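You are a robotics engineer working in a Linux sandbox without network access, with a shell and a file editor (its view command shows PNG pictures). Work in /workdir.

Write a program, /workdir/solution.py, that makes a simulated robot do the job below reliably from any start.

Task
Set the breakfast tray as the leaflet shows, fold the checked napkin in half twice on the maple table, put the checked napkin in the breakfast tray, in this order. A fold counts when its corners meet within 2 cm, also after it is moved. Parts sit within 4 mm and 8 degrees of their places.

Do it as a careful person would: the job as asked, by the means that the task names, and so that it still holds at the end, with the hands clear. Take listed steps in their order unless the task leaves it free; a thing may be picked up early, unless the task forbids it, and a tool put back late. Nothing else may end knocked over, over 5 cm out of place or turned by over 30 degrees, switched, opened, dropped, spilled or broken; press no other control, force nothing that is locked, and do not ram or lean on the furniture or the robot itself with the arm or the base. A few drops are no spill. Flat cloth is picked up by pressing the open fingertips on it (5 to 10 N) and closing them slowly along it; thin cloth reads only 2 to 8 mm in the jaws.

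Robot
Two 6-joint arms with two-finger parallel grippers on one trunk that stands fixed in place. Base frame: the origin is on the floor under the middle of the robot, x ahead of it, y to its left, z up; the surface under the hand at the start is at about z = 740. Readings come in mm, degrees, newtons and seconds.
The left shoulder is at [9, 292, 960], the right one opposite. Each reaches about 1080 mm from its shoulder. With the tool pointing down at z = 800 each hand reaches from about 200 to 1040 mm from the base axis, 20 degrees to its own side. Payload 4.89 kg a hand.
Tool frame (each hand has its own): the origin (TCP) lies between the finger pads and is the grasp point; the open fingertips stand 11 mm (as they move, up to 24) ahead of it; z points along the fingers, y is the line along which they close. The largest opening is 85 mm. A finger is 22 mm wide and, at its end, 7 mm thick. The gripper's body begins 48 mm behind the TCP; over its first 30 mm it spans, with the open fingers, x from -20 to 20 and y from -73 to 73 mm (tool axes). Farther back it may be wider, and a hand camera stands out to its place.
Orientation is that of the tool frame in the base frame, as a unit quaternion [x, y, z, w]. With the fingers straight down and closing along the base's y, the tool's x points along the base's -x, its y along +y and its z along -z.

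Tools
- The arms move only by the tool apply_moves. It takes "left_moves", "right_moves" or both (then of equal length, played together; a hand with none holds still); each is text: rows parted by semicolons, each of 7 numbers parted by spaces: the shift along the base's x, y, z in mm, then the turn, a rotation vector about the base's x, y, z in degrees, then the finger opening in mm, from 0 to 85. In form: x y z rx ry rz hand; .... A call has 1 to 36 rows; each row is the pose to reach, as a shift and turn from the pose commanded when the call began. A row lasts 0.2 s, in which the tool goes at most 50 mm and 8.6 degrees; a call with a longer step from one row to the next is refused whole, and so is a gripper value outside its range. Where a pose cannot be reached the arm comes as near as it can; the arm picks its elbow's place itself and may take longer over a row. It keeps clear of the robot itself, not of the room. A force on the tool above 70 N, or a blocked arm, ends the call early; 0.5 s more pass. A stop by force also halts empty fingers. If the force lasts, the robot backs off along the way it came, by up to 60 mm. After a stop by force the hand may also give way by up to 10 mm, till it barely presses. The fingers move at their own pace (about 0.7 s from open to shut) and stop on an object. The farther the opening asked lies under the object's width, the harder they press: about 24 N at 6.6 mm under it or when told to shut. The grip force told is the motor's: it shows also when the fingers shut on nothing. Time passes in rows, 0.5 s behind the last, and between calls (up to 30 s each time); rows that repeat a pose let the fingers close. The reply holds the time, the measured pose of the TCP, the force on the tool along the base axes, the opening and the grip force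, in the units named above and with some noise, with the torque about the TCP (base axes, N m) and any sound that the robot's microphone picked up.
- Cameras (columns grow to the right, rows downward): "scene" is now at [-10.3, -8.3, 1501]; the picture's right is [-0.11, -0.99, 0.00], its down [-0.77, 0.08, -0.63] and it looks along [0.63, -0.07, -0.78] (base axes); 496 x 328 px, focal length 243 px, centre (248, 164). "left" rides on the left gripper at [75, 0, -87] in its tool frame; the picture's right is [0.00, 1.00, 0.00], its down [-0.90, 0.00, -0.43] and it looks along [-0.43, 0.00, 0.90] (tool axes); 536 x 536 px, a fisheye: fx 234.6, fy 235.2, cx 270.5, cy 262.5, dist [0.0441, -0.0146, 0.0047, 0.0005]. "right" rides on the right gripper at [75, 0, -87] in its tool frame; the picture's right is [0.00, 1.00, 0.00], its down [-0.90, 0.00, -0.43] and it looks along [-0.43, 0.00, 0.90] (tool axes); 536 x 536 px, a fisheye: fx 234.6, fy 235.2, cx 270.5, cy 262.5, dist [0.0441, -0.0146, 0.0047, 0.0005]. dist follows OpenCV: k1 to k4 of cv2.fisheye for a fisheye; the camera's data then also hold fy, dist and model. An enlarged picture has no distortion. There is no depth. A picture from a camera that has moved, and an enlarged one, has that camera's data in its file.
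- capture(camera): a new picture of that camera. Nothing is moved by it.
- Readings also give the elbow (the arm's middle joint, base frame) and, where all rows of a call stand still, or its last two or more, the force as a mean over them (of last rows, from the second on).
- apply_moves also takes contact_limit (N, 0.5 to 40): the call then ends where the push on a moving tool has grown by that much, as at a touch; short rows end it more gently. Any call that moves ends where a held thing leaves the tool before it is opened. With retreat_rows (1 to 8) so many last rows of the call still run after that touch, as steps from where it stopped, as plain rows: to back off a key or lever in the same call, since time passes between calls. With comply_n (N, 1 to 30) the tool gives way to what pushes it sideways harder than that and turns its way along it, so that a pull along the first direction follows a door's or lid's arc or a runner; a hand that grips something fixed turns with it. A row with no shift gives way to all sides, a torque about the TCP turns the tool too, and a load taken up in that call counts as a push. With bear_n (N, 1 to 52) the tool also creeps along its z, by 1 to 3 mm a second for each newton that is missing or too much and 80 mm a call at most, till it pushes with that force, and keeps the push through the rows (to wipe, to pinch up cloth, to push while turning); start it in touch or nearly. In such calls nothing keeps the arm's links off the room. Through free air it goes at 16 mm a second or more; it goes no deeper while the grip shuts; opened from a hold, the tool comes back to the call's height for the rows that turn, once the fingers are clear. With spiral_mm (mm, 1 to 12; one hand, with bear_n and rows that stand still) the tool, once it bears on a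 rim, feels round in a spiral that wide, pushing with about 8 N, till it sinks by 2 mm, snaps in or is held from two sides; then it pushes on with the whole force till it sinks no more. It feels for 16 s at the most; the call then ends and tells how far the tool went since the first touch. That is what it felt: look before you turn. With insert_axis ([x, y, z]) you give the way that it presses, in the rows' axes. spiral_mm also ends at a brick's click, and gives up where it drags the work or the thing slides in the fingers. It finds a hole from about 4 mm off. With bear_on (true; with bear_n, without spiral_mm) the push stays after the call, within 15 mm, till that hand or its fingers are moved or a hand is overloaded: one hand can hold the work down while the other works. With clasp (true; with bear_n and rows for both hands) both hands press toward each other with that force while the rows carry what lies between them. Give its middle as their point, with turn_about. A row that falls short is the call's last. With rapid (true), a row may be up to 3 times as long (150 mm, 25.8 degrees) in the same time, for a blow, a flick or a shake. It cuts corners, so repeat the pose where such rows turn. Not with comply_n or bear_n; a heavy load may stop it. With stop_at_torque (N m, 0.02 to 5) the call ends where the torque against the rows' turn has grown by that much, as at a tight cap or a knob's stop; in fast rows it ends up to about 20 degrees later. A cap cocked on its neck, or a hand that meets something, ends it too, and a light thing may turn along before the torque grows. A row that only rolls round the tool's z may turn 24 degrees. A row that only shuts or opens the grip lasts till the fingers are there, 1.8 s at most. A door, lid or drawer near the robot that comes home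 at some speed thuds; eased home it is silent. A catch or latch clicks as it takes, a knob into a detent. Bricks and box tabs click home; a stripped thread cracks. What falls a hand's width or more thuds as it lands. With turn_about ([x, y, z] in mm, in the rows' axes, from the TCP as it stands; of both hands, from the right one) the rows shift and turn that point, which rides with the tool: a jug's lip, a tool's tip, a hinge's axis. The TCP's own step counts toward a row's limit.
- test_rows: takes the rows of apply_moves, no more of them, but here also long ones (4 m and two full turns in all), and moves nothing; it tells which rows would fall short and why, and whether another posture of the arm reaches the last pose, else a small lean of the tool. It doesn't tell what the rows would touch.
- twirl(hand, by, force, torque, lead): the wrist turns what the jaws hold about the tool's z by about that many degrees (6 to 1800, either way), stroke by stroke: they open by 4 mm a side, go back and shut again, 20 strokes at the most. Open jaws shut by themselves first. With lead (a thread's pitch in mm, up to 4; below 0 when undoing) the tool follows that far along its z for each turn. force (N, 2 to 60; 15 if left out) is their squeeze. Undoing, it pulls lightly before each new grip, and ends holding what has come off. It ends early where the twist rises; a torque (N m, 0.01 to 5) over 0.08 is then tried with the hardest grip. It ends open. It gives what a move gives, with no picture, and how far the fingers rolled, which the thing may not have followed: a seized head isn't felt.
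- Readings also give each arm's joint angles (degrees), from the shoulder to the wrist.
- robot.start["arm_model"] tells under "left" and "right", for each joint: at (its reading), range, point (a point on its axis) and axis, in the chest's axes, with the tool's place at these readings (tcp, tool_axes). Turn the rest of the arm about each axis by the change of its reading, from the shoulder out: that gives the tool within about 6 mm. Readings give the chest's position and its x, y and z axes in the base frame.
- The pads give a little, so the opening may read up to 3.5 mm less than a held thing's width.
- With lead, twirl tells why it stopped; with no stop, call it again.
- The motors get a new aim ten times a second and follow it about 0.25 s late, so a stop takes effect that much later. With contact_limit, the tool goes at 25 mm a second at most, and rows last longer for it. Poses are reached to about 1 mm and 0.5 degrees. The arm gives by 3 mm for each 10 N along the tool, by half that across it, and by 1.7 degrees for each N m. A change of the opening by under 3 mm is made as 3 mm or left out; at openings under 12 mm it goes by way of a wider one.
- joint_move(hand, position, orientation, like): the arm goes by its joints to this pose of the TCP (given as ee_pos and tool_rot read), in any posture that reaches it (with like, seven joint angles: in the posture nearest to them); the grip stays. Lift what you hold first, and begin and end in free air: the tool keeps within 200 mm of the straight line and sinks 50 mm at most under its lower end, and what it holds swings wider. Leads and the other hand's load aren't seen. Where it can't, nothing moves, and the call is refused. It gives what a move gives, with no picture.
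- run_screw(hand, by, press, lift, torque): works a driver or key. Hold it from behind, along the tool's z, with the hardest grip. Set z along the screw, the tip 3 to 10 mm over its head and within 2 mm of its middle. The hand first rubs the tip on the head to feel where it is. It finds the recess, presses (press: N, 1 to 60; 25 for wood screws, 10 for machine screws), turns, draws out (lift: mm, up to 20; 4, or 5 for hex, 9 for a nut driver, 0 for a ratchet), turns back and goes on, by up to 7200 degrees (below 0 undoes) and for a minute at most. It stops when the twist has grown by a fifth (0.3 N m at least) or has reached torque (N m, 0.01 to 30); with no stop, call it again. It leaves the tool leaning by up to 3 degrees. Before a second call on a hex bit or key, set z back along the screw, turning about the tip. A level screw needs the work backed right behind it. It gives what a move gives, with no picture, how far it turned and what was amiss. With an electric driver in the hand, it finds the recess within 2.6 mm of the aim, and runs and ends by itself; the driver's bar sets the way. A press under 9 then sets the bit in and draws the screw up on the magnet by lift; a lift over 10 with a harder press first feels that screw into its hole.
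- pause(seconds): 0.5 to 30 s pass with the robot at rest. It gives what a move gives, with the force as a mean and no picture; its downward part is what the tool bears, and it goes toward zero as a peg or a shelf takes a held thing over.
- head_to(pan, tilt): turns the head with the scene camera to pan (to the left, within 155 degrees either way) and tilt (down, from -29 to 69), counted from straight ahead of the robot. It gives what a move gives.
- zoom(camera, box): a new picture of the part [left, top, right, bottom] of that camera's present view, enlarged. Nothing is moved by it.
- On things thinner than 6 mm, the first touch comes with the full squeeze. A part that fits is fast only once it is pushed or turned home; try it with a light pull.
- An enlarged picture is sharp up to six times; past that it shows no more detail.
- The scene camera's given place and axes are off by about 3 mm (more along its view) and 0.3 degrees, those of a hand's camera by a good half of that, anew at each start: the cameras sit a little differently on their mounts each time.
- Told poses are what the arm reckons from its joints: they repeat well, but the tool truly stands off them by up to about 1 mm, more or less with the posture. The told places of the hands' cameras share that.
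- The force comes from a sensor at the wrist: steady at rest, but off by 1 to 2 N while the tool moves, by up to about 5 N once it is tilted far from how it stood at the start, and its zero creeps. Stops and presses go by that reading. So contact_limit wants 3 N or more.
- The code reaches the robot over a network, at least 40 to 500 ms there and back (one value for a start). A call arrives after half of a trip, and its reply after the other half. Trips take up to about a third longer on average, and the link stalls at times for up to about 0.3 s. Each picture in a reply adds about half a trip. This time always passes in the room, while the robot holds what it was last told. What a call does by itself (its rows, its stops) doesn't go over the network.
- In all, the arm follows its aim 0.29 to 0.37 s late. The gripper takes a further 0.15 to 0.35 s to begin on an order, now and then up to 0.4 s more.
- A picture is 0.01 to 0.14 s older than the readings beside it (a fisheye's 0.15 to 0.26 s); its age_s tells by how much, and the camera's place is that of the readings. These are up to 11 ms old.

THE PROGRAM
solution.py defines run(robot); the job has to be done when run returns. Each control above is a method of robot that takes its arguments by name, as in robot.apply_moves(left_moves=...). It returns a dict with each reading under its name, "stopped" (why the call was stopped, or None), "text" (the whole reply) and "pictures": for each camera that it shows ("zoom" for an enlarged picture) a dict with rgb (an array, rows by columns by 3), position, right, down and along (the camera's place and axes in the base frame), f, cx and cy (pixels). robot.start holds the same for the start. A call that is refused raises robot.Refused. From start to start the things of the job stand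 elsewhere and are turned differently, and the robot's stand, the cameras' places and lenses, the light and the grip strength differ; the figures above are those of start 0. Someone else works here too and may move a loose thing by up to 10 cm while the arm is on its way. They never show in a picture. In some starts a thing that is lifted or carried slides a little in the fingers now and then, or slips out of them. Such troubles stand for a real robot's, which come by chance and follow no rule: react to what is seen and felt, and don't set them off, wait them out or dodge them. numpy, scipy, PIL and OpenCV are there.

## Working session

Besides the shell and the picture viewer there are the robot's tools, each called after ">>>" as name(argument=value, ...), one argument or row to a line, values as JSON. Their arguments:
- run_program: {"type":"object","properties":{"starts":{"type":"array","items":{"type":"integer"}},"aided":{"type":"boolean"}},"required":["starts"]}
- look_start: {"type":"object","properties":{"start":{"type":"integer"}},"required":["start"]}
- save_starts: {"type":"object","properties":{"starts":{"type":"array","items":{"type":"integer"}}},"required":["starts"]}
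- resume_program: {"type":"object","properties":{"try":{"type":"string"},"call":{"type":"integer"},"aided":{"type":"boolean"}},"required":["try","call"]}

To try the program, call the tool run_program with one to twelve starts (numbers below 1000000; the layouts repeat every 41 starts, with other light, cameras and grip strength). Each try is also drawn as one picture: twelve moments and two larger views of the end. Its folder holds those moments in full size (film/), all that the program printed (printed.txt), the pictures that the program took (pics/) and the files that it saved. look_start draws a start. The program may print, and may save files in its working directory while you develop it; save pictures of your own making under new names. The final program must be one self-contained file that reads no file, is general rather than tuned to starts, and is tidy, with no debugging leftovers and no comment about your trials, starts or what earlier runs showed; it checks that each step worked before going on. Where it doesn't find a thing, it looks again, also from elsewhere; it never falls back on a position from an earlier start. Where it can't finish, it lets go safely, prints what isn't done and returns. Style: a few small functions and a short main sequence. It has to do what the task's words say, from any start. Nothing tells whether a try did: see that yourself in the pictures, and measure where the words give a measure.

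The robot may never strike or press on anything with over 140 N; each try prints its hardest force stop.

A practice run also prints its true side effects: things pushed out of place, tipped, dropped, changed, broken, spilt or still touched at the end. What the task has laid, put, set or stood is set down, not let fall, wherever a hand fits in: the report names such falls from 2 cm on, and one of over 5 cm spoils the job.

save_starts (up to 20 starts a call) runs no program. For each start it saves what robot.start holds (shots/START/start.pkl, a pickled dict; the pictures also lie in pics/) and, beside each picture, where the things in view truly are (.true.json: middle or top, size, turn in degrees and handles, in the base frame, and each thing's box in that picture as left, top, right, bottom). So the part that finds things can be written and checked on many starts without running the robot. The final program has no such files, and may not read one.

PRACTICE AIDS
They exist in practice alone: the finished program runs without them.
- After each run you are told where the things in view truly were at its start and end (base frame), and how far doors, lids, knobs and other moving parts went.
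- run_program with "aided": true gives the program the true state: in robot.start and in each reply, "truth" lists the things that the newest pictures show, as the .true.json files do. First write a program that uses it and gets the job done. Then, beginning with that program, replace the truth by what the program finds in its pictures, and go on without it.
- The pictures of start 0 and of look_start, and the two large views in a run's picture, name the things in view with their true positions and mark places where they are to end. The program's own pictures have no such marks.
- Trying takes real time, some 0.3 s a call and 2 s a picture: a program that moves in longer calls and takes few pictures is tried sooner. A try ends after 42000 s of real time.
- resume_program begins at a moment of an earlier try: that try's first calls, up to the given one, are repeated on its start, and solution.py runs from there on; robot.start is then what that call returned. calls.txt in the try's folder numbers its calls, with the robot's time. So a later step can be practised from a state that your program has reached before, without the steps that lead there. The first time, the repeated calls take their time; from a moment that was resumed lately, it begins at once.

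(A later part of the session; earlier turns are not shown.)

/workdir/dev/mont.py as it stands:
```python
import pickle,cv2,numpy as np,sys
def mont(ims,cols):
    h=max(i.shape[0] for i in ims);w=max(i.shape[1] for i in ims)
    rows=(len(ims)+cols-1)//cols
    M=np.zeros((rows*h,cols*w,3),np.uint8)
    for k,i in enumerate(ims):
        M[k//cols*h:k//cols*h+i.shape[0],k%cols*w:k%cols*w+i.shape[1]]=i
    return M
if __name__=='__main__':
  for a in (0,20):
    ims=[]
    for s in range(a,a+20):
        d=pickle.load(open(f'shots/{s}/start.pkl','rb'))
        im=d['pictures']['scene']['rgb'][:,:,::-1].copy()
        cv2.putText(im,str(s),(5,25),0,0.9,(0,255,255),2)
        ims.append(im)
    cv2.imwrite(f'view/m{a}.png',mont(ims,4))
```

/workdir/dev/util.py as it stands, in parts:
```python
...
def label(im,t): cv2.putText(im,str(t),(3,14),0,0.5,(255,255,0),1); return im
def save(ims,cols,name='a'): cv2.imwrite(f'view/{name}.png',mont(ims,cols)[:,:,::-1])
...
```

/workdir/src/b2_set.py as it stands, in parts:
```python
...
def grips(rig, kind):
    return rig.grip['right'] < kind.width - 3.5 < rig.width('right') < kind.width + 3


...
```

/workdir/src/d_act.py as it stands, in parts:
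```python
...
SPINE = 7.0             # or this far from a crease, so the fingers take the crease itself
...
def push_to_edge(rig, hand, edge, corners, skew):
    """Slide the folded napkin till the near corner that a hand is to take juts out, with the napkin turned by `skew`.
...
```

```bash
cd /workdir; for s in 6 12 13 16 17; do echo "== $s"; grep -E '^(check|look|half| scooped|END|TRAY|DONE)' runs/023_start$s/log.txt | sed -E 's/call [0-9]+ //; s/real [0-9]+ //; s/top [0-9]+ //; s/, /,/g' | cut -c1-190; done
```

```text
== 6
check v1 t 11 open 0.24 [122,28,187,150,138,173] a 0.25 box [121,178] stray 32 pinch [1.9] trail right
look v2 t 39 open 0.47 [84,107,263,241,114,317] a 0.48 box [260,141] stray 45
look v3 t 42 open 0.47 [84,107,263,241,114,317] a 0.47 box [260,142] stray 45 CLEARED edge 3
TRAY DONE real 1200
look v4 t 283 open 0.47 [84,107,263,241,114,317] a 0.48 box [260,144] stray 45
look v5 t 286 open 0.47 [84,107,263,241,114,317] a 0.47 box [260,142] stray 46 pinch [3.7,1.9] hold 209>249/249 c1 turn -25/-25 w [2.2,1.9]
look v6 t 318 open 0.59 [289,105,286,95,319,289] a 0.59 box [291,175] stray 11 [[-45,153,1],[-54,-136,1],[50,-152,1],[48,134,2]] pinch [1.9,1.9] hold 259>263/263 c2 turn -2/-2 w [1.9,1.9]
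half v8 t 339 open 0.61 [295,188,286,175,353,332] w [1.9,1.9] seen [[40.0,138.0],[39.0,-150.0]] true [[200,148,93],[203,-147,92],[38,-152,1],[50,134,3]]
look v9 t 351 open 0.5 [281,6,282,9,284,280] a 0.50 box [295,145] stray 15 [[5,142,1],[-6,-140,2],[-12,-142,1],[14,140,1]] pinch [1.9,1.9] hold 264>263/263 c2 turn 180/-0 w [1.9,1.9]
look v10 t 380 open 0.31 [286,67,281,38,298,277] a 0.31 box [296,88] stray 4 [[20,148,6],[32,-138,3],[-36,-145,1],[-16,135,1]] pinch [3.3] pinch [3.7] pinch [1.5] trail right
look v11 t 434 open 0.41 [116,57,154,93,138,166] a 0.41 box [202,170] stray 34 pinch [3.0,3.0] hold 219>263/263 c2 turn -158/22 w [1.9,3.0]
look v12 t 467 open 0.32 [237,145,172,76,176,273] a 0.33 box [179,119] stray 91 pinch [3.0] pinch [1.5] trail right
look v13 t 508 open 0.34 [113,183,157,67,101,147] a 0.34 box [192,150] stray 33
look v14 t 511 open 0.34 [113,183,157,67,101,147] a 0.34 box [195,148] stray 39 pinch [4.1] pinch [1.9] trail right
look v15 t 551 open 0.32 [84,184,258,86,176,103] a 0.32 box [252,109] stray 28 pinch [1.9] trail right
look v16 t 579 open 0.31 [51,217,261,53,222,51] a 0.30 box [149,119] stray 127 pinch [1.9] trail right
look v17 t 606 open 0.31 [45,217,260,16,251,48] a 0.31 box [288,94] stray 37 pinch [1.9] trail right
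look v18 t 634 open 0.28 [68,234,243,76,248,17] a 0.28 box [241,76] stray 61 pinch [4.8] pinch [2.2] trail right
look v19 t 673 open 0.43 [256,142,151,138,286,141] a 0.42 box [207,164] stray 49 pinch [1.9] trail right
look v20 t 700 open 0.59 [202,223,262,121,326,237] a 0.58 box [237,202] stray 33 pinch [1.9] trail right
look v21 t 728 open 0.4 [224,140,180,147,318,141] a 0.39 box [279,124] stray 37
look v22 t 730 open 0.4 [224,140,180,147,318,141] a 0.39 box [278,124] stray 38 pinch [1.9] trail right
look v23 t 758 open 0.35 [155,171,216,127,326,66] a 0.34 box [279,101] stray 48 pinch [3.0] pinch [1.5] trail right
look v24 t 799 open 0.51 [239,57,229,238,292,185] a 0.50 box [283,159] stray 52 pinch [1.9] trail right
look v25 t 827 open 0.37 [203,88,221,148,247,139] a 0.37 box [236,119] stray 75
END Enough()
== 12
check v1 t 11 open 0.22 [127,27,171,145,145,148] a 0.22 box [133,146] stray 28 pinch [1.6] trail right
look v2 t 39 open 0.44 [194,161,247,227,349,131] a 0.43 box [293,131] stray 70 CLEARED edge 2
TRAY DONE real 1028
look v3 t 239 open 0.44 [194,161,247,227,349,131] a 0.43 box [293,131] stray 71 pinch [1.9,1.9] hold 201>225/263 c2 turn -46/-46 w [1.9,1.9]
look v4 t 271 open 0.64 [102,288,106,238,291,272] a 0.64 box [285,194] stray 17 [[45,126,13],[-56,137,1],[-44,-151,4],[54,-112,1]] pinch [5.9,1.9] hold 131>131/131 c1 turn -89/-89 w [2.7,1.9
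look v5 t 300 open 0.4 [91,97,102,68,152,90] a 0.40 box [197,178] stray 15 [[50,48,17],[30,-39,1],[-66,-49,5],[-15,39,1]] pinch [2.4,1.6] hold 149>152/263 c2 turn 91/91 w [1.9,1.6]
look v6 t 331 open 0.26 [89,87,139,207,166,144] a 0.25 box [139,143] stray 31 pinch [7.3,1.9] hold 139>147/263 c2 turn -79/-79 w [2.4,1.9]
look v7 t 363 open 0.39 [139,40,125,130,178,95] a 0.39 box [182,186] stray 22 pinch [1.9] trail right
look v8 t 389 open 0.55 [249,139,271,280,382,179] a 0.55 box [281,166] stray 98 pinch [1.9,1.9] hold 247>263/263 c2 turn 154/-26 w [1.9,1.9]
look v9 t 418 open 0.62 [137,283,138,287,321,312] a 0.63 box [288,187] stray 9 [[70,-146,8],[-68,-140,16],[-70,144,1],[68,142,14]] pinch [4.3,1.9] hold 258>263/263 c2 turn 0/0 w [1.9,1.9]
half v11 t 438 open 0.62 [189,294,190,288,350,345] w [1.9,1.9] seen [[49.0,147.0],[36.0,-145.0]] true [[36,-142,1],[202,-147,93],[210,147,96],[42,146,5]]
look v12 t 450 open 0.48 [3,294,10,291,293,292] a 0.48 box [292,142] stray 9 [[-15,-145,1],[-16,-146,4],[20,146,3],[10,145,3]]
check v13 t 466 open 0.48 [3,293,10,291,293,291] a 0.49 box [296,142] stray 7 [[-7,-146,1],[-8,-146,4],[13,146,3],[3,145,3]]
check v14 t 478 open 0.49 [9,292,10,291,293,290] a 0.49 box [296,142] stray 7 [[-39,-141,-6],[-43,-139,2],[46,139,3],[36,140,4]] tip [301. 119.] edge 2 [[0,2,-6],[-4,4,2],[85,282,3],[75,283,
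 scooped t 491 w [1.9,85.3] [5,286,10,285,286,286] [[-38,-138,13],[-42,-137,15],[44,136,3],[34,138,4]] at [338. 260.] pinch [0.0] pinch [0.0] pinch [0.0]
check v15 t 535 open 0.49 [10,290,10,288,289,288]
look v17 t 544 open 0.49 [10,290,10,288,289,288] a 0.49 box [294,143] stray 7 [[-40,-138,-2],[-44,-138,7],[47,138,3],[37,138,4]]
check v18 t 556 open 0.48 [9,288,10,287,289,286] a 0.49 box [291,143] stray 8 [[-40,-138,1],[-41,-138,10],[45,138,3],[35,138,4]] tip [298. 117.] edge 1 [[-1,3,1],[-2,4,10],[84,279,3],[74,280
 scooped t 570 w [1.9,84.5] [4,287,10,284,286,286] [[-39,-136,14],[-41,-138,17],[45,136,4],[35,138,4]] at [337. 258.] pinch [0.0] pinch [0.0] pinch [0.0]
check v19 t 614 open 0.49 [9,290,10,289,290,288]
look v21 t 624 open 0.49 [9,290,10,289,290,288] a 0.49 box [295,143] stray 7 [[-40,-139,-5],[-43,-138,3],[47,138,4],[37,139,4]]
check v22 t 635 open 0.49 [5,287,10,285,286,285] a 0.49 box [290,143] stray 8 [[-39,-137,4],[-40,-137,9],[44,137,3],[34,138,4]] tip [299. 116.] edge 2 [[-1,4,4],[-2,4,9],[82,278,3],[72,279,4
 scooped t 649 w [1.9,85.3] [2,288,10,284,286,286] [[-38,-137,15],[-39,-138,17],[44,137,4],[34,138,4]] at [337. 257.] pinch [0.0] pinch [0.0] pinch [0.0]
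check v23 t 693 open 0.49 [7,291,10,289,290,289]
look v25 t 703 open 0.49 [7,291,10,289,290,289] a 0.49 box [295,142] stray 6 [[-41,-139,-2],[-42,-139,5],[46,138,4],[36,139,4]]
check v26 t 714 open 0.49 [5,287,10,285,287,285] a 0.49 box [290,144] stray 7 [[-40,-137,2],[-40,-137,7],[44,137,3],[34,138,4]] tip [299. 117.] edge 2 [[-2,3,2],[-2,3,7],[82,277,3],[72,278,4
 scooped t 729 w [1.9,85.3] [4,289,10,284,286,287] [[-38,-137,13],[-39,-139,16],[44,137,3],[34,138,4]] at [337. 257.] pinch [0.0] pinch [0.0] pinch [0.0]
check v27 t 773 open 0.49 [6,291,10,289,291,289]
look v29 t 783 open 0.49 [6,291,10,289,291,289] a 0.49 box [295,143] stray 6 [[-42,-139,-1],[-42,-139,5],[46,138,3],[36,139,4]]
check v30 t 794 open 0.49 [5,287,10,285,287,286] a 0.49 box [290,144] stray 7 [[-40,-137,2],[-39,-138,7],[44,137,3],[34,138,4]] tip [298. 118.] edge 2 [[-1,3,2],[0,2,7],[83,277,3],[73,278,4]
 scooped t 808 w [1.9,85.3] [2,286,10,284,285,285] [[-38,-136,15],[-38,-138,17],[44,136,3],[34,138,4]] at [338. 258.] pinch [0.0] pinch [0.0] pinch [0.0]
check v31 t 853 open 0.49 [8,290,10,288,290,288]
END Enough()
== 13
check v1 t 14 open 0.21 [105,22,149,142,119,128] a 0.23 box [157,133] stray 21 pinch [1.9] trail right
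look v2 t 45 open 0.56 [168,185,111,227,126,287] a 0.57 box [271,178] stray 39 CLEARED edge 0
TRAY DONE real 1369
look v3 t 332 open 0.56 [168,185,111,227,126,287] a 0.57 box [270,179] stray 39 pinch [1.9,1.9] hold 152>263/263 c2 turn 108/-72 w [1.9,1.9]
look v4 t 370 open 0.62 [283,146,291,135,325,314] a 0.64 box [292,187] stray 7 [[65,146,4],[75,-137,3],[-70,-150,1],[-70,141,1]] pinch [2.2,1.9] hold 261>263/263 c2 turn -0/-0 w [2.2,1.9]
half v6 t 393 open 0.61 [286,184,294,197,349,345] w [2.2,1.9] seen [[36.0,144.0],[32.0,-138.0]] true [[30,143,1],[38,-143,7],[200,-147,94],[206,147,90]]
look v7 t 407 open 0.49 [286,7,291,6,285,292] a 0.49 box [297,141] stray 5 [[-1,141,1],[4,-145,1],[-3,-144,1],[1,147,1]]
check v8 t 425 open 0.5 [288,9,291,6,285,294] a 0.50 box [300,142] stray 16 [[-5,142,1],[8,-146,1],[0,-143,1],[-3,148,1]]
check v9 t 439 open 0.49 [289,9,291,6,286,294] a 0.50 box [300,142] stray 6 [[32,138,1],[-30,-144,-6],[-37,-138,-4],[35,144,1]] tip [348. 119.] edge 1 [[66,284,1],[4,2,-6],[-3,7,-4],[69,289,
 scooped t 456 w [1.5,85.1] [283,9,283,3,280,286] [[31,137,1],[-28,-140,8],[-36,-135,9],[33,139,1]] at [383. 266.] pinch [4.4]
half v11 t 478 open 0.36 [246,8,246,2,244,247] w [1.5,1.9] seen [[23.0,50.0],[30.0,-92.0]] true [[21,53,2],[228,69,134],[228,76,130],[20,52,1]]
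check v12 t 498 open 0.25 [15,13,13,2,11,14] a 0.26 box [148,149] stray 5 [[0,2,2],[-5,-5,14],[5,3,12],[-1,0,1]] TRAY AGAIN
check v13 t 521 open 0.26 [12,13,11,2,10,12] a 0.26 box [148,146] stray 4 [[1,2,-1],[-6,-4,7],[5,2,8],[1,0,-2]]
check v14 t 534 open 0.25 [12,13,10,2,9,12] a 0.26 box [149,149] stray 5 [[0,2,2],[-6,-4,11],[5,2,10],[0,0,1]]
check v15 t 546 open 0.25 [12,12,10,2,9,13] a 0.26 box [149,150] stray 5 [[0,2,3],[-5,-4,12],[5,2,10],[0,0,1]]
check v16 t 559 open 0.26 [11,12,10,2,9,11] a 0.26 box [150,146] stray 5 [[1,1,-1],[-6,-4,6],[4,2,7],[0,0,-2]]
check v17 t 572 open 0.25 [11,12,12,3,9,11] a 0.25 box [150,140] stray 9 [[2,2,-6],[-6,-4,-1],[4,2,3],[2,0,-8]]
check v18 t 576 open 0.25 [11,12,12,3,9,11] a 0.25 box [149,138] stray 10 [[2,2,-6],[-6,-4,-1],[4,2,3],[2,0,-8]] TRAY AGAIN
check v19 t 598 open 0.23 [11,13,14,2,12,12] a 0.24 box [150,133] stray 10 [[2,1,-14],[-6,-4,-11],[0,2,-2],[4,0,-16]]
check v20 t 611 open 0.2 [16,13,20,3,17,18] a 0.20 box [150,109] stray 8 [[7,0,-41],[-9,-4,-41],[-6,4,-31],[9,0,-43]]
check v21 t 615 open 0.2 [16,13,20,3,17,18] a 0.19 box [150,105] stray 7 [[7,0,-41],[-9,-4,-41],[-6,4,-31],[9,0,-43]] pinch [5.2,3.3] hold 117>118/263 c2 turn 178/-2 w [1.9,3.3]
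look v22 t 648 open 0.17 [24,89,51,16,66,38] a 0.17 box [151,97] stray 10 [[0,-16,1],[-15,-34,1],[14,50,1],[0,0,1]] pinch [1.9] trail right
look v23 t 676 open 0.25 [34,24,55,30,25,55] a 0.25 box [137,160] stray 12 [[6,7,1],[-22,-12,1],[-18,12,1],[34,-6,0]] pinch [4.4] pinch [1.5] trail right
look v24 t 719 open 0.24 [60,28,48,43,79,30] a 0.24 box [139,152] stray 20 pinch [4.4] pinch [6.7] pinch [2.2] trail right
look v25 t 776 open 0.3 [102,28,81,27,105,79] a 0.31 box [171,157] stray 27 pinch [1.9] trail right
look v26 t 806 open 0.48 [268,23,232,32,261,239] a 0.48 box [288,143] stray 12 [[-59,126,1],[45,-120,25],[52,-110,6],[-38,104,10]] pinch [7.8,4.4] [STOP call 476: stopped in row 3 (left hand
look v27 t 830 open 0.37 [252,20,200,35,235,218] a 0.36 box [261,135] stray 37
END Enough()
== 16
check v1 t 14 open 0.24 [118,15,199,173,110,192] a 0.24 box [132,142] stray 40 pinch [8.1] pinch [3.1] pinch [7.8] trail right
look v2 t 74 open 0.41 [184,96,148,174,277,79] a 0.41 box [268,144] stray 42
look v3 t 78 open 0.41 [184,96,148,174,277,79] a 0.41 box [263,143] stray 37 CLEARED edge -2
TRAY DONE real 2050
look v4 t 440 open 0.41 [184,96,148,174,277,79] a 0.41 box [267,143] stray 41
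look v5 t 444 open 0.41 [184,96,148,174,277,79] a 0.41 box [262,144] stray 37 pinch [7.1] pinch [5.6] pinch [6.5] trail right
look v6 t 503 open 0.46 [192,126,214,30,209,213] a 0.46 box [164,214] stray 64 pinch [6.5] pinch [6.5] pinch [1.9] trail right
look v7 t 564 open 0.48 [230,135,194,65,248,208] a 0.48 box [259,164] stray 33 pinch [7.1,6.5] hold 216>240/249 c1 turn 15/15 w [1.9,2.8]
look v8 t 600 open 0.38 [260,54,238,52,209,286] a 0.39 box [287,115] stray 19 [[24,-109,2],[-50,140,14],[-50,86,8],[76,-116,0]] pinch [5.9] pinch [5.3] pinch [5.9] trail right
look v9 t 659 open 0.37 [138,51,202,125,102,213] a 0.37 box [263,122] stray 27 pinch [2.5] trail right
look v10 t 690 open 0.41 [227,49,238,134,206,231] a 0.41 box [257,139] stray 21 pinch [5.3] pinch [7.8] pinch [4.0] trail right
look v11 t 752 open 0.37 [260,100,184,112,289,155] a 0.36 box [267,105] stray 40 pinch [2.5] trail right
look v12 t 784 open 0.44 [249,56,224,88,305,170] a 0.44 box [294,140] stray 43 pinch [6.5] pinch [1.6] trail right
look v13 t 829 open 0.43 [188,171,210,173,357,70] a 0.43 box [301,103] stray 63
END Enough()
== 17
check v1 t 11 open 0.21 [121,19,183,149,117,170] a 0.22 box [143,141] stray 23 pinch [1.9] trail right
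look v2 t 38 open 0.56 [95,154,217,255,82,350] a 0.56 box [255,197] stray 38
look v3 t 41 open 0.56 [95,154,217,255,82,350] a 0.56 box [254,195] stray 37 CLEARED edge 2
TRAY DONE real 1219
look v4 t 291 open 0.56 [95,154,217,255,82,350] a 0.56 box [254,196] stray 38
look v5 t 294 open 0.56 [95,154,217,255,82,350] a 0.56 box [254,194] stray 37 pinch [2.4,1.9] hold 165>165/165 c1 turn 46/46 w [2.4,1.9]
look v6 t 323 open 0.57 [102,144,165,273,199,276] a 0.57 box [250,188] stray 19 [[-56,-112,1],[45,-96,2],[65,46,5],[-53,162,12]] pinch [2.4,3.6] hold 235>242/263 c2 turn 2/2 w [2.4,1.9]
look v7 t 354 open 0.55 [89,290,74,271,313,268] a 0.56 box [291,163] stray 8 [[45,-146,1],[-43,-134,1],[-34,156,3],[31,124,14]] pinch [1.9,1.9] hold 258>263/263 c2 turn -2/-2 w [1.9,1.9]
half v9 t 374 open 0.61 [185,296,179,281,351,331] w [1.9,1.9] seen [[36.0,141.0],[42.0,-148.0]] true [[43,-150,1],[204,-147,93],[203,149,92],[42,131,15]]
look v10 t 386 open 0.5 [2,293,8,287,295,285] a 0.50 box [294,143] stray 2 [[3,-146,1],[4,-144,2],[-3,149,5],[-4,141,4]]
check v11 t 403 open 0.5 [4,292,8,288,296,284] a 0.50 box [295,143] stray 2 [[2,-147,1],[2,-143,2],[-2,149,4],[-3,141,3]]
check v12 t 414 open 0.51 [10,292,6,291,297,286] a 0.50 box [295,143] stray 3 [[-37,-143,-10],[-38,-138,-1],[38,144,5],[36,138,4]] tip [301. 119.] edge 3 [[-1,-1,-10],[-2,4,-1],[74,286,5],[7
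 scooped t 429 w [1.9,84.0] [4,290,7,285,292,283] [[-36,-140,14],[-38,-137,14],[39,142,6],[36,136,4]] at [336. 261.] pinch [0.0] pinch [0.0] pinch [0.0]
check v13 t 475 open 0.51 [7,294,6,290,296,288]
look v15 t 486 open 0.51 [7,294,6,290,296,288] a 0.50 box [295,143] stray 4 [[-39,-141,-16],[-39,-139,-9],[41,143,6],[38,138,4]]
check v16 t 498 open 0.51 [5,293,7,290,296,286] a 0.49 box [292,144] stray 4 [[-40,-142,-5],[-38,-139,-1],[40,143,6],[37,137,4]] tip [298. 119.] edge 3 [[-3,-1,-5],[-1,2,-1],[77,284,6],[74,2
 scooped t 513 w [1.6,85.2] [1,286,6,280,286,280] [[-36,-137,16],[-36,-137,16],[38,139,6],[34,134,4]] at [332. 259.] pinch [0.0] pinch [0.0] pinch [0.0]
check v17 t 558 open 0.5 [8,290,7,288,295,283]
look v19 t 568 open 0.5 [8,290,7,288,295,283] a 0.49 box [295,142] stray 10 [[-36,-142,-23],[-38,-137,-17],[38,142,6],[35,136,4]]
check v20 t 580 open 0.51 [5,286,7,283,290,279] a 0.49 box [290,145] stray 5 [[-36,-139,-5],[-34,-136,-1],[37,141,5],[34,135,4]] tip [299. 117.] edge 3 [[-3,2,-5],[-1,5,-1],[70,282,5],[67,27
 scooped t 594 w [1.9,85.2] [1,285,7,280,286,279] [[-35,-137,16],[-35,-136,15],[36,140,5],[33,134,4]] at [333. 259.] pinch [0.0] pinch [0.0] pinch [0.0]
check v21 t 639 open 0.5 [8,290,7,287,294,283]
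look v23 t 650 open 0.5 [8,290,7,287,294,283] a 0.49 box [294,142] stray 9 [[-34,-142,-20],[-36,-138,-13],[37,142,5],[34,136,4]]
check v24 t 662 open 0.5 [5,286,7,283,290,280] a 0.49 box [290,145] stray 4 [[-35,-140,-1],[-33,-137,2],[35,141,5],[32,135,4]] tip [301. 116.] edge 3 [[-3,2,-1],[-1,5,2],[67,283,5],[64,277,4
 scooped t 675 w [1.9,84.0] [2,287,7,281,288,280] [[-34,-138,17],[-34,-137,16],[36,141,5],[32,135,4]] at [332. 258.] pinch [0.0] pinch [0.0] pinch [0.0]
check v25 t 721 open 0.5 [9,291,7,287,294,284]
look v27 t 731 open 0.5 [9,291,7,287,294,284] a 0.49 box [295,143] stray 9 [[-34,-141,-19],[-34,-139,-10],[36,143,6],[33,137,4]]
check v28 t 743 open 0.5 [6,287,6,283,290,281] a 0.49 box [290,144] stray 5 [[-34,-140,-5],[-32,-138,0],[34,142,5],[32,136,4]] tip [299. 116.] edge 3 [[-2,2,-5],[0,4,0],[67,283,5],[65,277,4]
 scooped t 757 w [1.9,85.2] [1,286,7,280,287,279] [[-34,-138,15],[-34,-137,15],[36,140,5],[32,134,4]] at [332. 259.] pinch [0.0] pinch [0.0] pinch [0.0]
check v29 t 802 open 0.5 [8,291,7,287,293,284]
look v31 t 812 open 0.5 [8,291,7,287,293,284] a 0.49 box [295,143] stray 9 [[-34,-141,-18],[-34,-139,-10],[36,143,5],[32,137,4]]
check v32 t 824 open 0.51 [5,286,6,283,289,279] a 0.49 box [290,144] stray 5 [[-34,-140,-2],[-32,-137,2],[34,141,5],[32,135,4]]
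END Enough()
```

```bash
cd /workdir; for s in 18 20 22 25; do echo "== $s"; grep -E '^(check|look|half| scooped|END|TRAY|DONE)' runs/023_start$s/log.txt | sed -E 's/call [0-9]+ //; s/real [0-9]+ //; s/top [0-9]+ //; s/, /,/g' | cut -c1-190; done
```

```text
== 18
check v1 t 9 open 0.23 [101,31,200,113,126,168] a 0.23 box [127,161] stray 42 pinch [0.0] pinch [2.3] trail right
look v2 t 48 open 0.61 [108,120,281,263,66,370] a 0.63 box [228,243] stray 54
look v3 t 50 open 0.61 [108,120,281,263,66,370] a 0.62 box [229,241] stray 52 CLEARED edge 0
TRAY DONE real 1479
look v4 t 348 open 0.61 [108,120,281,263,66,370] a 0.62 box [229,241] stray 52
look v5 t 350 open 0.61 [108,120,281,263,66,370] a 0.62 box [228,242] stray 53 pinch [2.3] trail right
look v6 t 375 open 0.55 [106,102,270,265,6,366] a 0.56 box [239,210] stray 62 pinch [2.0] trail right
look v7 t 400 open 0.69 [259,118,266,267,158,369] a 0.71 box [207,297] stray 56
look v8 t 402 open 0.69 [259,118,266,267,158,369] a 0.70 box [207,297] stray 54 pinch [4.0,2.0] hold 199>199/199 c0 turn 55/55 w [2.0,2.0]
look v9 t 431 open 0.63 [271,118,292,97,295,306] a 0.64 box [289,191] stray 9 [[45,134,2],[62,-136,10],[-55,-144,1],[-51,148,1]] pinch [2.3,2.0] hold 259>263/263 c2 turn -0/-0 w [2.3,2.0]
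half v11 t 449 open 0.63 [287,200,292,193,354,345] w [2.3,2.0] seen [[36.0,152.0],[23.0,-134.0]] true [[33,152,1],[27,-135,1],[205,-144,92],[203,148,92]]
look v12 t 460 open 0.49 [289,6,290,4,288,291] a 0.50 box [297,144] stray 4 [[3,144,1],[-1,-145,1],[-7,-144,2],[5,146,4]]
check v13 t 475 open 0.51 [290,5,291,4,288,293] a 0.51 box [298,144] stray 4 [[-2,144,1],[4,-146,1],[-2,-144,2],[0,147,3]]
check v14 t 485 open 0.5 [287,15,290,3,288,290] a 0.51 box [299,145] stray 4 [[30,140,1],[-24,-142,-13],[-36,-140,-5],[32,142,3]] tip [300. 117.] edge -0 [[67,286,1],[13,4,-13],[1,6,-5],[69,
 scooped t 496 w [2.0,84.8] [281,8,282,2,281,282] [[30,137,1],[-28,-138,14],[-35,-136,17],[32,137,2]] at [334. 258.] pinch [1.6]
half v16 t 516 open 0.34 [240,6,237,6,239,239] w [2.0,1.6] seen [[36.0,87.0],[24.0,-59.0]] true [[32,81,4],[229,69,141],[229,75,139],[36,85,1]]
check v17 t 532 open 0.26 [5,8,9,5,12,2] a 0.27 box [154,148] stray 5 [[-4,-3,3],[1,-1,2],[4,5,7],[0,0,1]] TRAY AGAIN
check v18 t 546 open 0.27 [8,10,13,6,16,3] a 0.27 box [154,149] stray 6 [[-4,-6,-5],[1,0,-4],[2,6,4],[0,-2,-6]]
check v19 t 556 open 0.22 [10,13,28,16,19,16] a 0.21 box [154,116] stray 9 [[-3,-5,-44],[0,1,-37],[-9,8,-31],[13,-3,-45]]
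check v20 t 558 open 0.22 [10,13,28,16,19,16] a 0.20 box [153,110] stray 9 [[-3,-5,-44],[0,1,-37],[-9,8,-31],[13,-3,-45]] pinch [2.9] pinch [3.2] trail right
look v21 t 595 open 0.27 [27,13,28,8,21,33] a 0.27 box [149,158] stray 17 [[10,2,5],[-17,1,1],[-10,-1,12],[16,-2,2]] pinch [3.6] pinch [4.4] pinch [3.6] trail right
look v22 t 643 open 0.31 [108,11,110,9,109,108] a 0.32 box [144,194] stray 19 [[51,18,8],[-52,-12,1],[-52,-19,9],[53,12,2]] pinch [4.4] pinch [2.0] trail right
look v23 t 680 open 0.27 [98,39,135,27,125,114] a 0.28 box [211,124] stray 31 pinch [2.0] trail right
look v24 t 704 open 0.68 [215,150,207,276,116,331] a 0.70 box [195,273] stray 86 pinch [2.0] trail right
look v25 t 729 open 0.65 [238,115,256,279,128,326] a 0.67 box [202,289] stray 59 pinch [7.5,2.9] hold 231>236/249 c1 turn -153/27 w [2.3,2.0]
look v26 t 757 open 0.57 [126,288,99,274,326,276] a 0.58 box [294,164] stray 14 [[52,-154,10],[-71,-126,8],[-35,160,1],[53,120,23]] pinch [2.0,2.0] hold 263>263/263 c2 turn -8/-8 w [2.0,2.0]
half v28 t 776 open 0.63 [192,293,189,285,348,344] w [2.0,2.0] seen [[39.0,140.0],[38.0,-145.0]] true [[37,-144,1],[197,-145,107],[202,148,92],[37,141,1]]
look v29 t 787 open 0.51 [12,293,5,289,287,295] a 0.51 box [298,146] stray 5 [[-6,-142,1],[0,-148,9],[0,144,2],[5,146,1]]
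check v30 t 801 open 0.51 [11,294,5,291,289,296] a 0.51 box [299,147] stray 6 [[-2,-144,1],[4,-149,9],[-3,145,2],[1,147,1]]
check v31 t 812 open 0.51 [13,291,5,288,286,293] a 0.52 box [298,148] stray 7 [[-37,-137,-3],[-34,-143,8],[33,140,2],[38,141,1]] tip [299. 115.] edge -1 [[0,11,-3],[3,5,8],[70,288,2],[75,289
 scooped t 823 w [2.0,85.2] [9,291,6,287,284,294] [[-37,-136,13],[-35,-144,17],[33,139,2],[39,140,1]] at [335. 262.] pinch [0.0] pinch [0.0] pinch [0.0]
check v32 t 865 open 0.5 [18,289,5,286,285,290]
END Enough()
== 20
check v1 t 12 open 0.26 [107,50,210,148,154,168] a 0.27 box [167,143] stray 28 pinch [1.9] trail right
look v2 t 39 open 0.46 [44,237,239,257,242,288] a 0.46 box [175,219] stray 47 CLEARED edge -4
TRAY DONE real 1145
look v3 t 270 open 0.46 [44,237,239,257,242,288] a 0.46 box [171,226] stray 51 pinch [1.9,4.8] hold 213>263/263 c2 turn 52/52 w [1.9,2.2]
half v4 t 294 open 0.21 [22,282,176,191,294,178] w [1.9,2.2] seen None true [[212,-146,111],[196,-135,99],[196,147,101],[236,8,1]]
look v5 t 302 open 0.31 [34,284,163,163,280,179] a 0.32 box [282,99] stray 23 pinch [5.9,7.0] [STOP call 208: stopped in row 4 (left hand): the held thing left the tool; the comman]
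look v6 t 321 open 0.29 [55,252,153,154,264,173] a 0.29 box [263,95] stray 16 [[28,-100,1],[-27,-100,6],[-58,150,1],[58,51,1]] pinch [1.5] trail right
look v7 t 347 open 0.5 [195,205,215,171,386,59] a 0.50 box [340,134] stray 32 pinch [1.9,4.1] hold 261>249/249 c1 turn 32/32 w [1.9,1.9]
look v8 t 375 open 0.37 [245,111,210,143,352,105] a 0.36 box [318,98] stray 26 pinch [1.9] trail right
look v9 t 402 open 0.41 [206,197,140,224,360,75] a 0.41 box [310,119] stray 46 pinch [4.8] pinch [1.5] trail right
look v10 t 441 open 0.4 [233,145,127,237,364,50] a 0.39 box [315,110] stray 47 pinch [1.9] trail right
look v11 t 468 open 0.42 [210,171,114,255,368,70] a 0.42 box [324,114] stray 44 pinch [3.7] pinch [5.2] pinch [6.3] trail right
look v12 t 519 open 0.39 [208,163,141,234,371,45] a 0.38 box [310,104] stray 50 pinch [5.2] pinch [5.9] pinch [2.2] trail right
look v13 t 569 open 0.47 [186,104,165,63,105,249] a 0.48 box [257,166] stray 36 pinch [3.0] pinch [4.1] pinch [5.5] trail right
look v14 t 621 open 0.48 [125,79,161,136,111,225] a 0.48 box [254,175] stray 38 pinch [1.9] trail right
look v15 t 647 open 0.61 [185,167,212,194,18,377] a 0.62 box [303,195] stray 56 pinch [1.9] trail right
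look v16 t 673 open 0.66 [197,221,173,140,76,331] a 0.68 box [297,214] stray 42 pinch [4.4] pinch [1.9] trail right
look v17 t 712 open 0.66 [186,262,252,179,123,337] a 0.68 box [268,216] stray 65 pinch [2.2] trail right
look v18 t 738 open 0.61 [224,247,132,121,61,343] a 0.63 box [229,256] stray 49
look v19 t 740 open 0.61 [224,247,132,121,61,343] a 0.63 box [228,254] stray 50 pinch [2.2] trail right
look v20 t 767 open 0.66 [232,266,205,113,133,339] a 0.68 box [218,277] stray 45 pinch [4.1] pinch [1.9] trail right
look v21 t 805 open 0.62 [177,182,165,167,13,343] a 0.63 box [334,178] stray 34 pinch [2.2] trail right
look v22 t 831 open 0.6 [223,224,148,148,9,370] a 0.62 box [291,212] stray 61
END Enough()
== 22
check v1 t 10 open 0.2 [116,20,155,156,106,140] a 0.21 box [123,143] stray 20 pinch [1.9] trail right
look v2 t 36 open 0.34 [111,32,196,217,81,199] a 0.35 box [198,159] stray 30 CLEARED edge -4
TRAY DONE real 1171
look v3 t 270 open 0.34 [111,32,196,217,81,199] a 0.35 box [197,160] stray 30 pinch [0.8] pinch [1.9] trail right
look v4 t 309 open 0.44 [70,165,163,237,187,263] a 0.45 box [231,167] stray 37 pinch [2.3,2.3] hold 129>128/128 c1 turn 56/56 w [2.3,1.9]
look v5 t 340 open 0.33 [68,112,115,207,149,141] a 0.34 box [104,167] stray 75 pinch [1.9,2.7] hold 190>236/263 c2 turn 42/42 w [1.9,1.9]
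look v6 t 372 open 0.47 [100,164,117,236,260,171] a 0.49 box [240,183] stray 33 pinch [1.9,4.2] hold 232>249/249 c1 turn 28/28 w [1.9,3.4]
look v7 t 402 open 0.32 [82,182,111,205,264,139] a 0.32 box [187,123] stray 78 pinch [2.7] trail right
look v8 t 429 open 0.45 [255,201,111,215,323,181] a 0.46 box [275,148] stray 56
look v9 t 431 open 0.45 [255,201,111,215,323,181] a 0.45 box [277,142] stray 55 pinch [1.9] trail right
look v10 t 460 open 0.62 [260,266,100,117,59,365] a 0.64 box [231,244] stray 52 pinch [2.7] trail right
look v11 t 487 open 0.58 [265,266,105,128,40,367] a 0.61 box [218,251] stray 59 pinch [1.9] trail right
look v12 t 514 open 0.69 [263,284,184,121,219,352] a 0.71 box [263,231] stray 31 pinch [1.9] trail right
look v13 t 541 open 0.81 [267,289,271,115,261,371] a 0.83 box [292,244] stray 31 pinch [4.6,1.9] hold 258>263/263 c2 turn 138/-42 w [1.9,1.9]
look v14 t 570 open 0.64 [146,279,164,287,332,313] a 0.66 box [295,191] stray 7 [[-71,-150,1],[74,-134,5],[80,146,19],[-83,138,1]] pinch [1.9,1.9] hold 264>263/263 c2 turn 2/2 w [1.9,1.9]
half v16 t 591 open 0.62 [189,281,186,288,350,331] w [1.9,1.9] seen None true [[210,-148,104],[40,-137,19],[38,144,14],[208,140,91]]
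look v17 t 598 open 0.65 [126,282,130,287,318,306] a 0.66 box [295,192] stray 6 [[61,-147,2],[-63,-137,19],[-64,145,14],[65,140,1]] pinch [1.5,1.9] hold 152>152/152 c1 turn -90/-90 w [1.5,1.
look v18 t 630 open 0.4 [86,101,139,103,136,162] a 0.41 box [190,185] stray 6 [[-46,35,2],[-50,-51,4],[50,-61,1],[48,78,3]] pinch [1.9,1.9] hold 162>162/263 c2 turn -2/-2 w [1.9,1.9]
look v19 t 659 open 0.56 [135,89,277,215,214,263] a 0.58 box [286,178] stray 31 pinch [1.9,1.9] hold 249>249/249 c1 turn -165/15 w [1.9,1.9]
look v20 t 687 open 0.27 [118,36,235,157,96,266] a 0.27 box [298,76] stray 24 pinch [8.0] pinch [2.3] trail right
look v21 t 726 open 0.43 [155,46,261,179,138,299] a 0.44 box [245,134] stray 52 pinch [1.5] trail right
look v22 t 754 open 0.33 [206,59,174,17,166,217] a 0.33 box [198,167] stray 45 pinch [6.5] pinch [4.9] pinch [1.9] trail right
look v23 t 806 open 0.44 [33,123,156,162,140,176] a 0.46 box [235,174] stray 26 pinch [2.3] trail right
look v24 t 832 open 0.51 [154,184,78,197,275,130] a 0.51 box [260,190] stray 53
END Enough()
== 25
check v1 t 9 open 0.21 [102,26,161,167,98,136] a 0.22 box [131,142] stray 21 pinch [2.5] trail right
look v2 t 32 open 0.43 [144,89,183,189,132,264] a 0.43 box [184,185] stray 57 CLEARED edge -2
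TRAY DONE real 1166
look v3 t 261 open 0.43 [144,89,183,189,132,264] a 0.43 box [183,186] stray 57 pinch [2.0,2.0] hold 223>263/263 c2 turn 27/27 w [2.0,2.0]
half v4 t 282 open 0.36 [207,228,229,214,30,297] w [2.0,2.0] seen None true [[86,-5,1],[204,-148,91],[56,-1,1],[204,149,90]]
look v5 t 288 open 0.43 [158,176,171,157,31,286] a 0.44 box [227,132] stray 68 pinch [2.0,2.0] hold 266>263/263 c2 turn 3/3 w [2.0,2.0]
half v6 t 307 open 0.32 [195,231,182,208,45,279] w [2.0,2.0] seen None true [[92,-7,1],[206,-138,92],[86,38,1],[206,141,92]]
look v7 t 313 open 0.33 [149,194,123,163,47,285] a 0.34 box [216,127] stray 70 pinch [2.0] trail right
look v8 t 337 open 0.61 [158,228,174,175,140,330] a 0.62 box [272,193] stray 33 pinch [2.0] trail right
look v9 t 361 open 0.57 [120,121,240,239,12,359] a 0.58 box [246,212] stray 50
look v10 t 363 open 0.57 [120,121,240,239,12,359] a 0.58 box [251,213] stray 52 pinch [2.0,2.0] hold 261>249/249 c1 turn -19/-19 w [2.0,2.0]
look v11 t 389 open 0.34 [226,93,223,126,134,303] a 0.34 box [280,99] stray 41 pinch [1.5] trail right
look v12 t 414 open 0.37 [227,67,214,267,216,149] a 0.37 box [229,124] stray 48 pinch [2.0,2.0] hold 194>194/194 c1 turn -162/18 w [2.0,2.0]
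look v13 t 438 open 0.57 [64,267,133,232,272,258] a 0.57 box [284,180] stray 34 pinch [2.0,2.0] hold 249>249/249 c1 turn -6/-6 w [2.0,2.0]
look v14 t 464 open 0.58 [99,263,128,286,332,254] a 0.58 box [289,171] stray 25 pinch [2.0,2.0] hold 258>263/263 c2 turn -7/-7 w [2.0,2.0]
half v16 t 482 open 0.61 [173,268,198,296,364,306] w [2.0,2.0] seen [[43.0,145.0],[31.0,-148.0]] true [[210,149,104],[64,115,16],[28,-150,1],[204,-147,91]]
look v17 t 494 open 0.51 [35,267,6,290,294,263] a 0.51 box [295,146] stray 4 [[4,153,1],[24,124,4],[-17,-140,1],[-12,-137,2]]
check v18 t 508 open 0.5 [36,267,7,289,294,262] a 0.51 box [295,146] stray 4 [[-6,153,1],[16,125,5],[-8,-141,1],[-3,-136,2]]
check v19 t 518 open 0.51 [35,265,10,288,291,262] a 0.50 box [295,144] stray 7 [[30,149,1],[45,117,4],[-37,-134,-17],[-38,-131,-7]] tip [298. 117.] edge 1 [[73,283,1],[88,251,4],[6,0,-17],[5
 scooped t 529 w [2.0,84.0] [35,259,2,287,286,260] [[31,147,1],[45,115,5],[-39,-130,16],[-38,-131,17]] at [339. 251.] pinch [0.0] pinch [0.0] pinch [0.0]
check v20 t 569 open 0.5 [35,262,17,285,289,258]
look v22 t 577 open 0.5 [35,262,17,285,289,258] a 0.50 box [295,145] stray 11 [[33,146,1],[46,114,4],[-37,-133,-25],[-43,-128,-10]]
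check v23 t 587 open 0.5 [35,265,9,286,291,260] a 0.51 box [296,146] stray 5 [[0,151,1],[20,123,5],[-12,-140,0],[-8,-135,7]]
check v24 t 596 open 0.51 [36,260,16,283,287,256] a 0.50 box [294,145] stray 7 [[27,147,1],[42,115,5],[-34,-133,-13],[-35,-129,2]] tip [298. 114.] edge 1 [[67,283,1],[82,251,5],[6,3,-13],[5,
 scooped t 608 w [1.5,84.5] [34,255,2,282,281,255] [[28,145,1],[41,114,5],[-35,-129,12],[-34,-130,13]] at [337. 248.] pinch [0.0] pinch [0.0] pinch [0.0]
check v25 t 650 open 0.5 [35,260,19,284,287,257]
look v27 t 658 open 0.5 [35,260,19,284,287,257] a 0.50 box [296,145] stray 10 [[31,146,1],[44,114,5],[-33,-133,-23],[-42,-128,-7]]
check v28 t 667 open 0.51 [35,261,8,284,288,257] a 0.51 box [296,146] stray 5 [[0,150,1],[20,121,5],[-12,-138,-1],[-9,-134,5]]
check v29 t 677 open 0.5 [34,258,17,281,284,255] a 0.50 box [294,145] stray 7 [[27,146,1],[41,114,5],[-33,-132,-14],[-36,-128,2]] tip [297. 115.] edge -0 [[69,282,1],[83,251,5],[9,5,-14],[6,
 scooped t 687 w [2.0,85.2] [35,258,2,284,286,257] [[28,147,1],[42,115,5],[-36,-131,17],[-34,-130,16]] at [338. 249.] pinch [0.0] pinch [0.0] pinch [0.0]
check v30 t 727 open 0.51 [35,262,20,286,289,259]
look v32 t 736 open 0.51 [35,262,20,286,289,259] a 0.50 box [296,145] stray 10 [[28,148,1],[41,116,5],[-31,-134,-22],[-39,-130,-4]]
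check v33 t 745 open 0.5 [35,255,19,279,283,252] a 0.49 box [292,145] stray 8 [[27,145,1],[41,113,5],[-31,-131,-16],[-36,-127,2]] tip [297. 114.] edge 1 [[67,281,1],[81,249,5],[9,5,-16],[4,9
 scooped t 757 w [2.0,84.0] [35,255,1,283,283,255] [[29,146,1],[42,114,5],[-36,-130,12],[-35,-130,13]] at [336. 248.] pinch [0.0] pinch [0.0] pinch [0.5]
check v34 t 797 open 0.5 [34,258,20,284,286,257]
look v36 t 805 open 0.5 [34,258,20,284,286,257] a 0.49 box [295,144] stray 13 [[30,146,1],[42,114,5],[-29,-132,-30],[-42,-128,-15]]
check v37 t 816 open 0.5 [35,260,15,282,286,256] a 0.50 box [295,144] stray 6 [[1,149,1],[21,121,5],[-11,-137,-9],[-11,-133,5]]
check v38 t 825 open 0.5 [35,257,17,281,283,255] a 0.50 box [294,144] stray 7 [[26,146,1],[41,114,5],[-32,-132,-14],[-35,-128,2]]
END Enough()
```

```bash
cd /workdir; cat dev/views.py
python - <<'EOF'
import sys; sys.path.insert(0,'dev')
from util import *
ims=[]
for s,rng in ((20,range(7,23)),(22,range(8,16))):
    for k in rng:
        im=cv2.imread(f'runs/023_start{s}/v{k:02d}.png')[:,:,::-1].copy(); ims.append(cv2.resize(im,(320,320),interpolation=cv2.INTER_AREA))
save(ims,6)
EOF
```

```text
import sys; sys.path.insert(0,'dev')
from util import *
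# usage: views.py RUNNO size cols tags(comma) [starts...]  : the top views of those stages, a row a start ('+' before the tags: no row breaks)
no,S,cols,tags=sys.argv[1],int(sys.argv[2]),int(sys.argv[3]),sys.argv[4]; only=sys.argv[5:]; ims=[]
for d in runs(no):
    s=d.split('start')[1]
    if only and s not in only or not os.path.exists(d+'/log.pkl'): continue
    row=[label(cv2.resize(cv2.imread(f"{d}/v{l['view']:02d}.png")[:,:,::-1],(S,S),interpolation=cv2.INTER_AREA),f"     {s} {l['tag']}") for l in pickle.load(open(d+'/log.pkl','rb')) if l['tag'] in tags.strip('+').split(',') and 'view' in l]
    ims+=row+[np.zeros((S,S,3),np.uint8)]*(-len(row)%cols if tags[0]!='+' else 0)
save(ims,cols)
```

View /workdir/view/a.png

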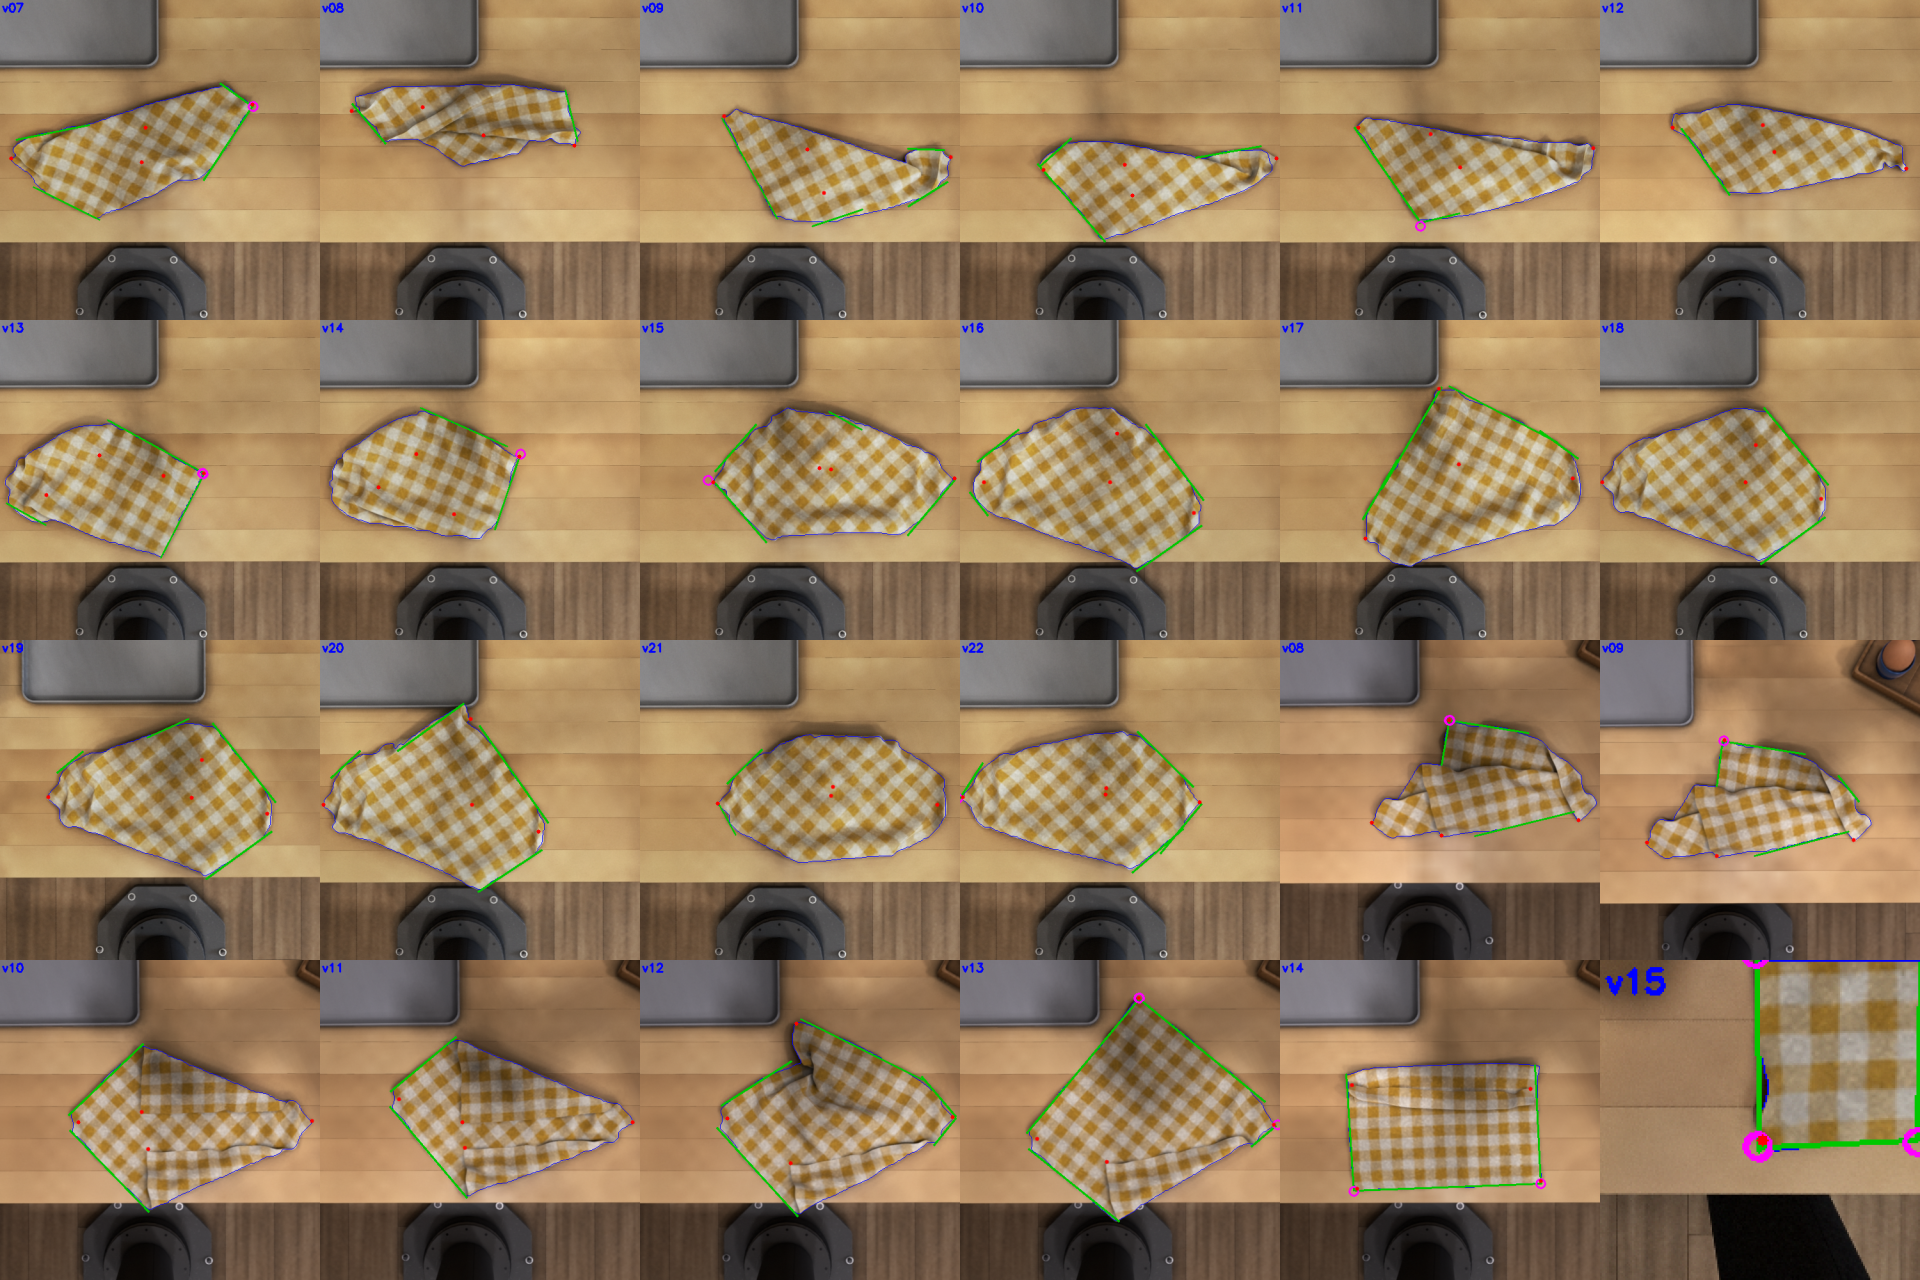

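```bash
cd /workdir
python - <<'EOF'
import sys; sys.path.insert(0,'dev')
from util import *
ims=[]
for s,rng in ((13,(12,13,14,16,17,19)),(18,(17,18,19)),(23,(13,15,16)),(25,(15,16,17)),(6,(7,8,9))):
    for k in rng:
        im=cv2.imread(f'runs/023_start{s}/v{k:02d}.png')[:,:,::-1].copy(); ims.append(label(cv2.resize(im,(320,320),interpolation=cv2.INTER_AREA),f'         s{s}'))
save(ims,6)
EOF
```

```text
(no output)
```

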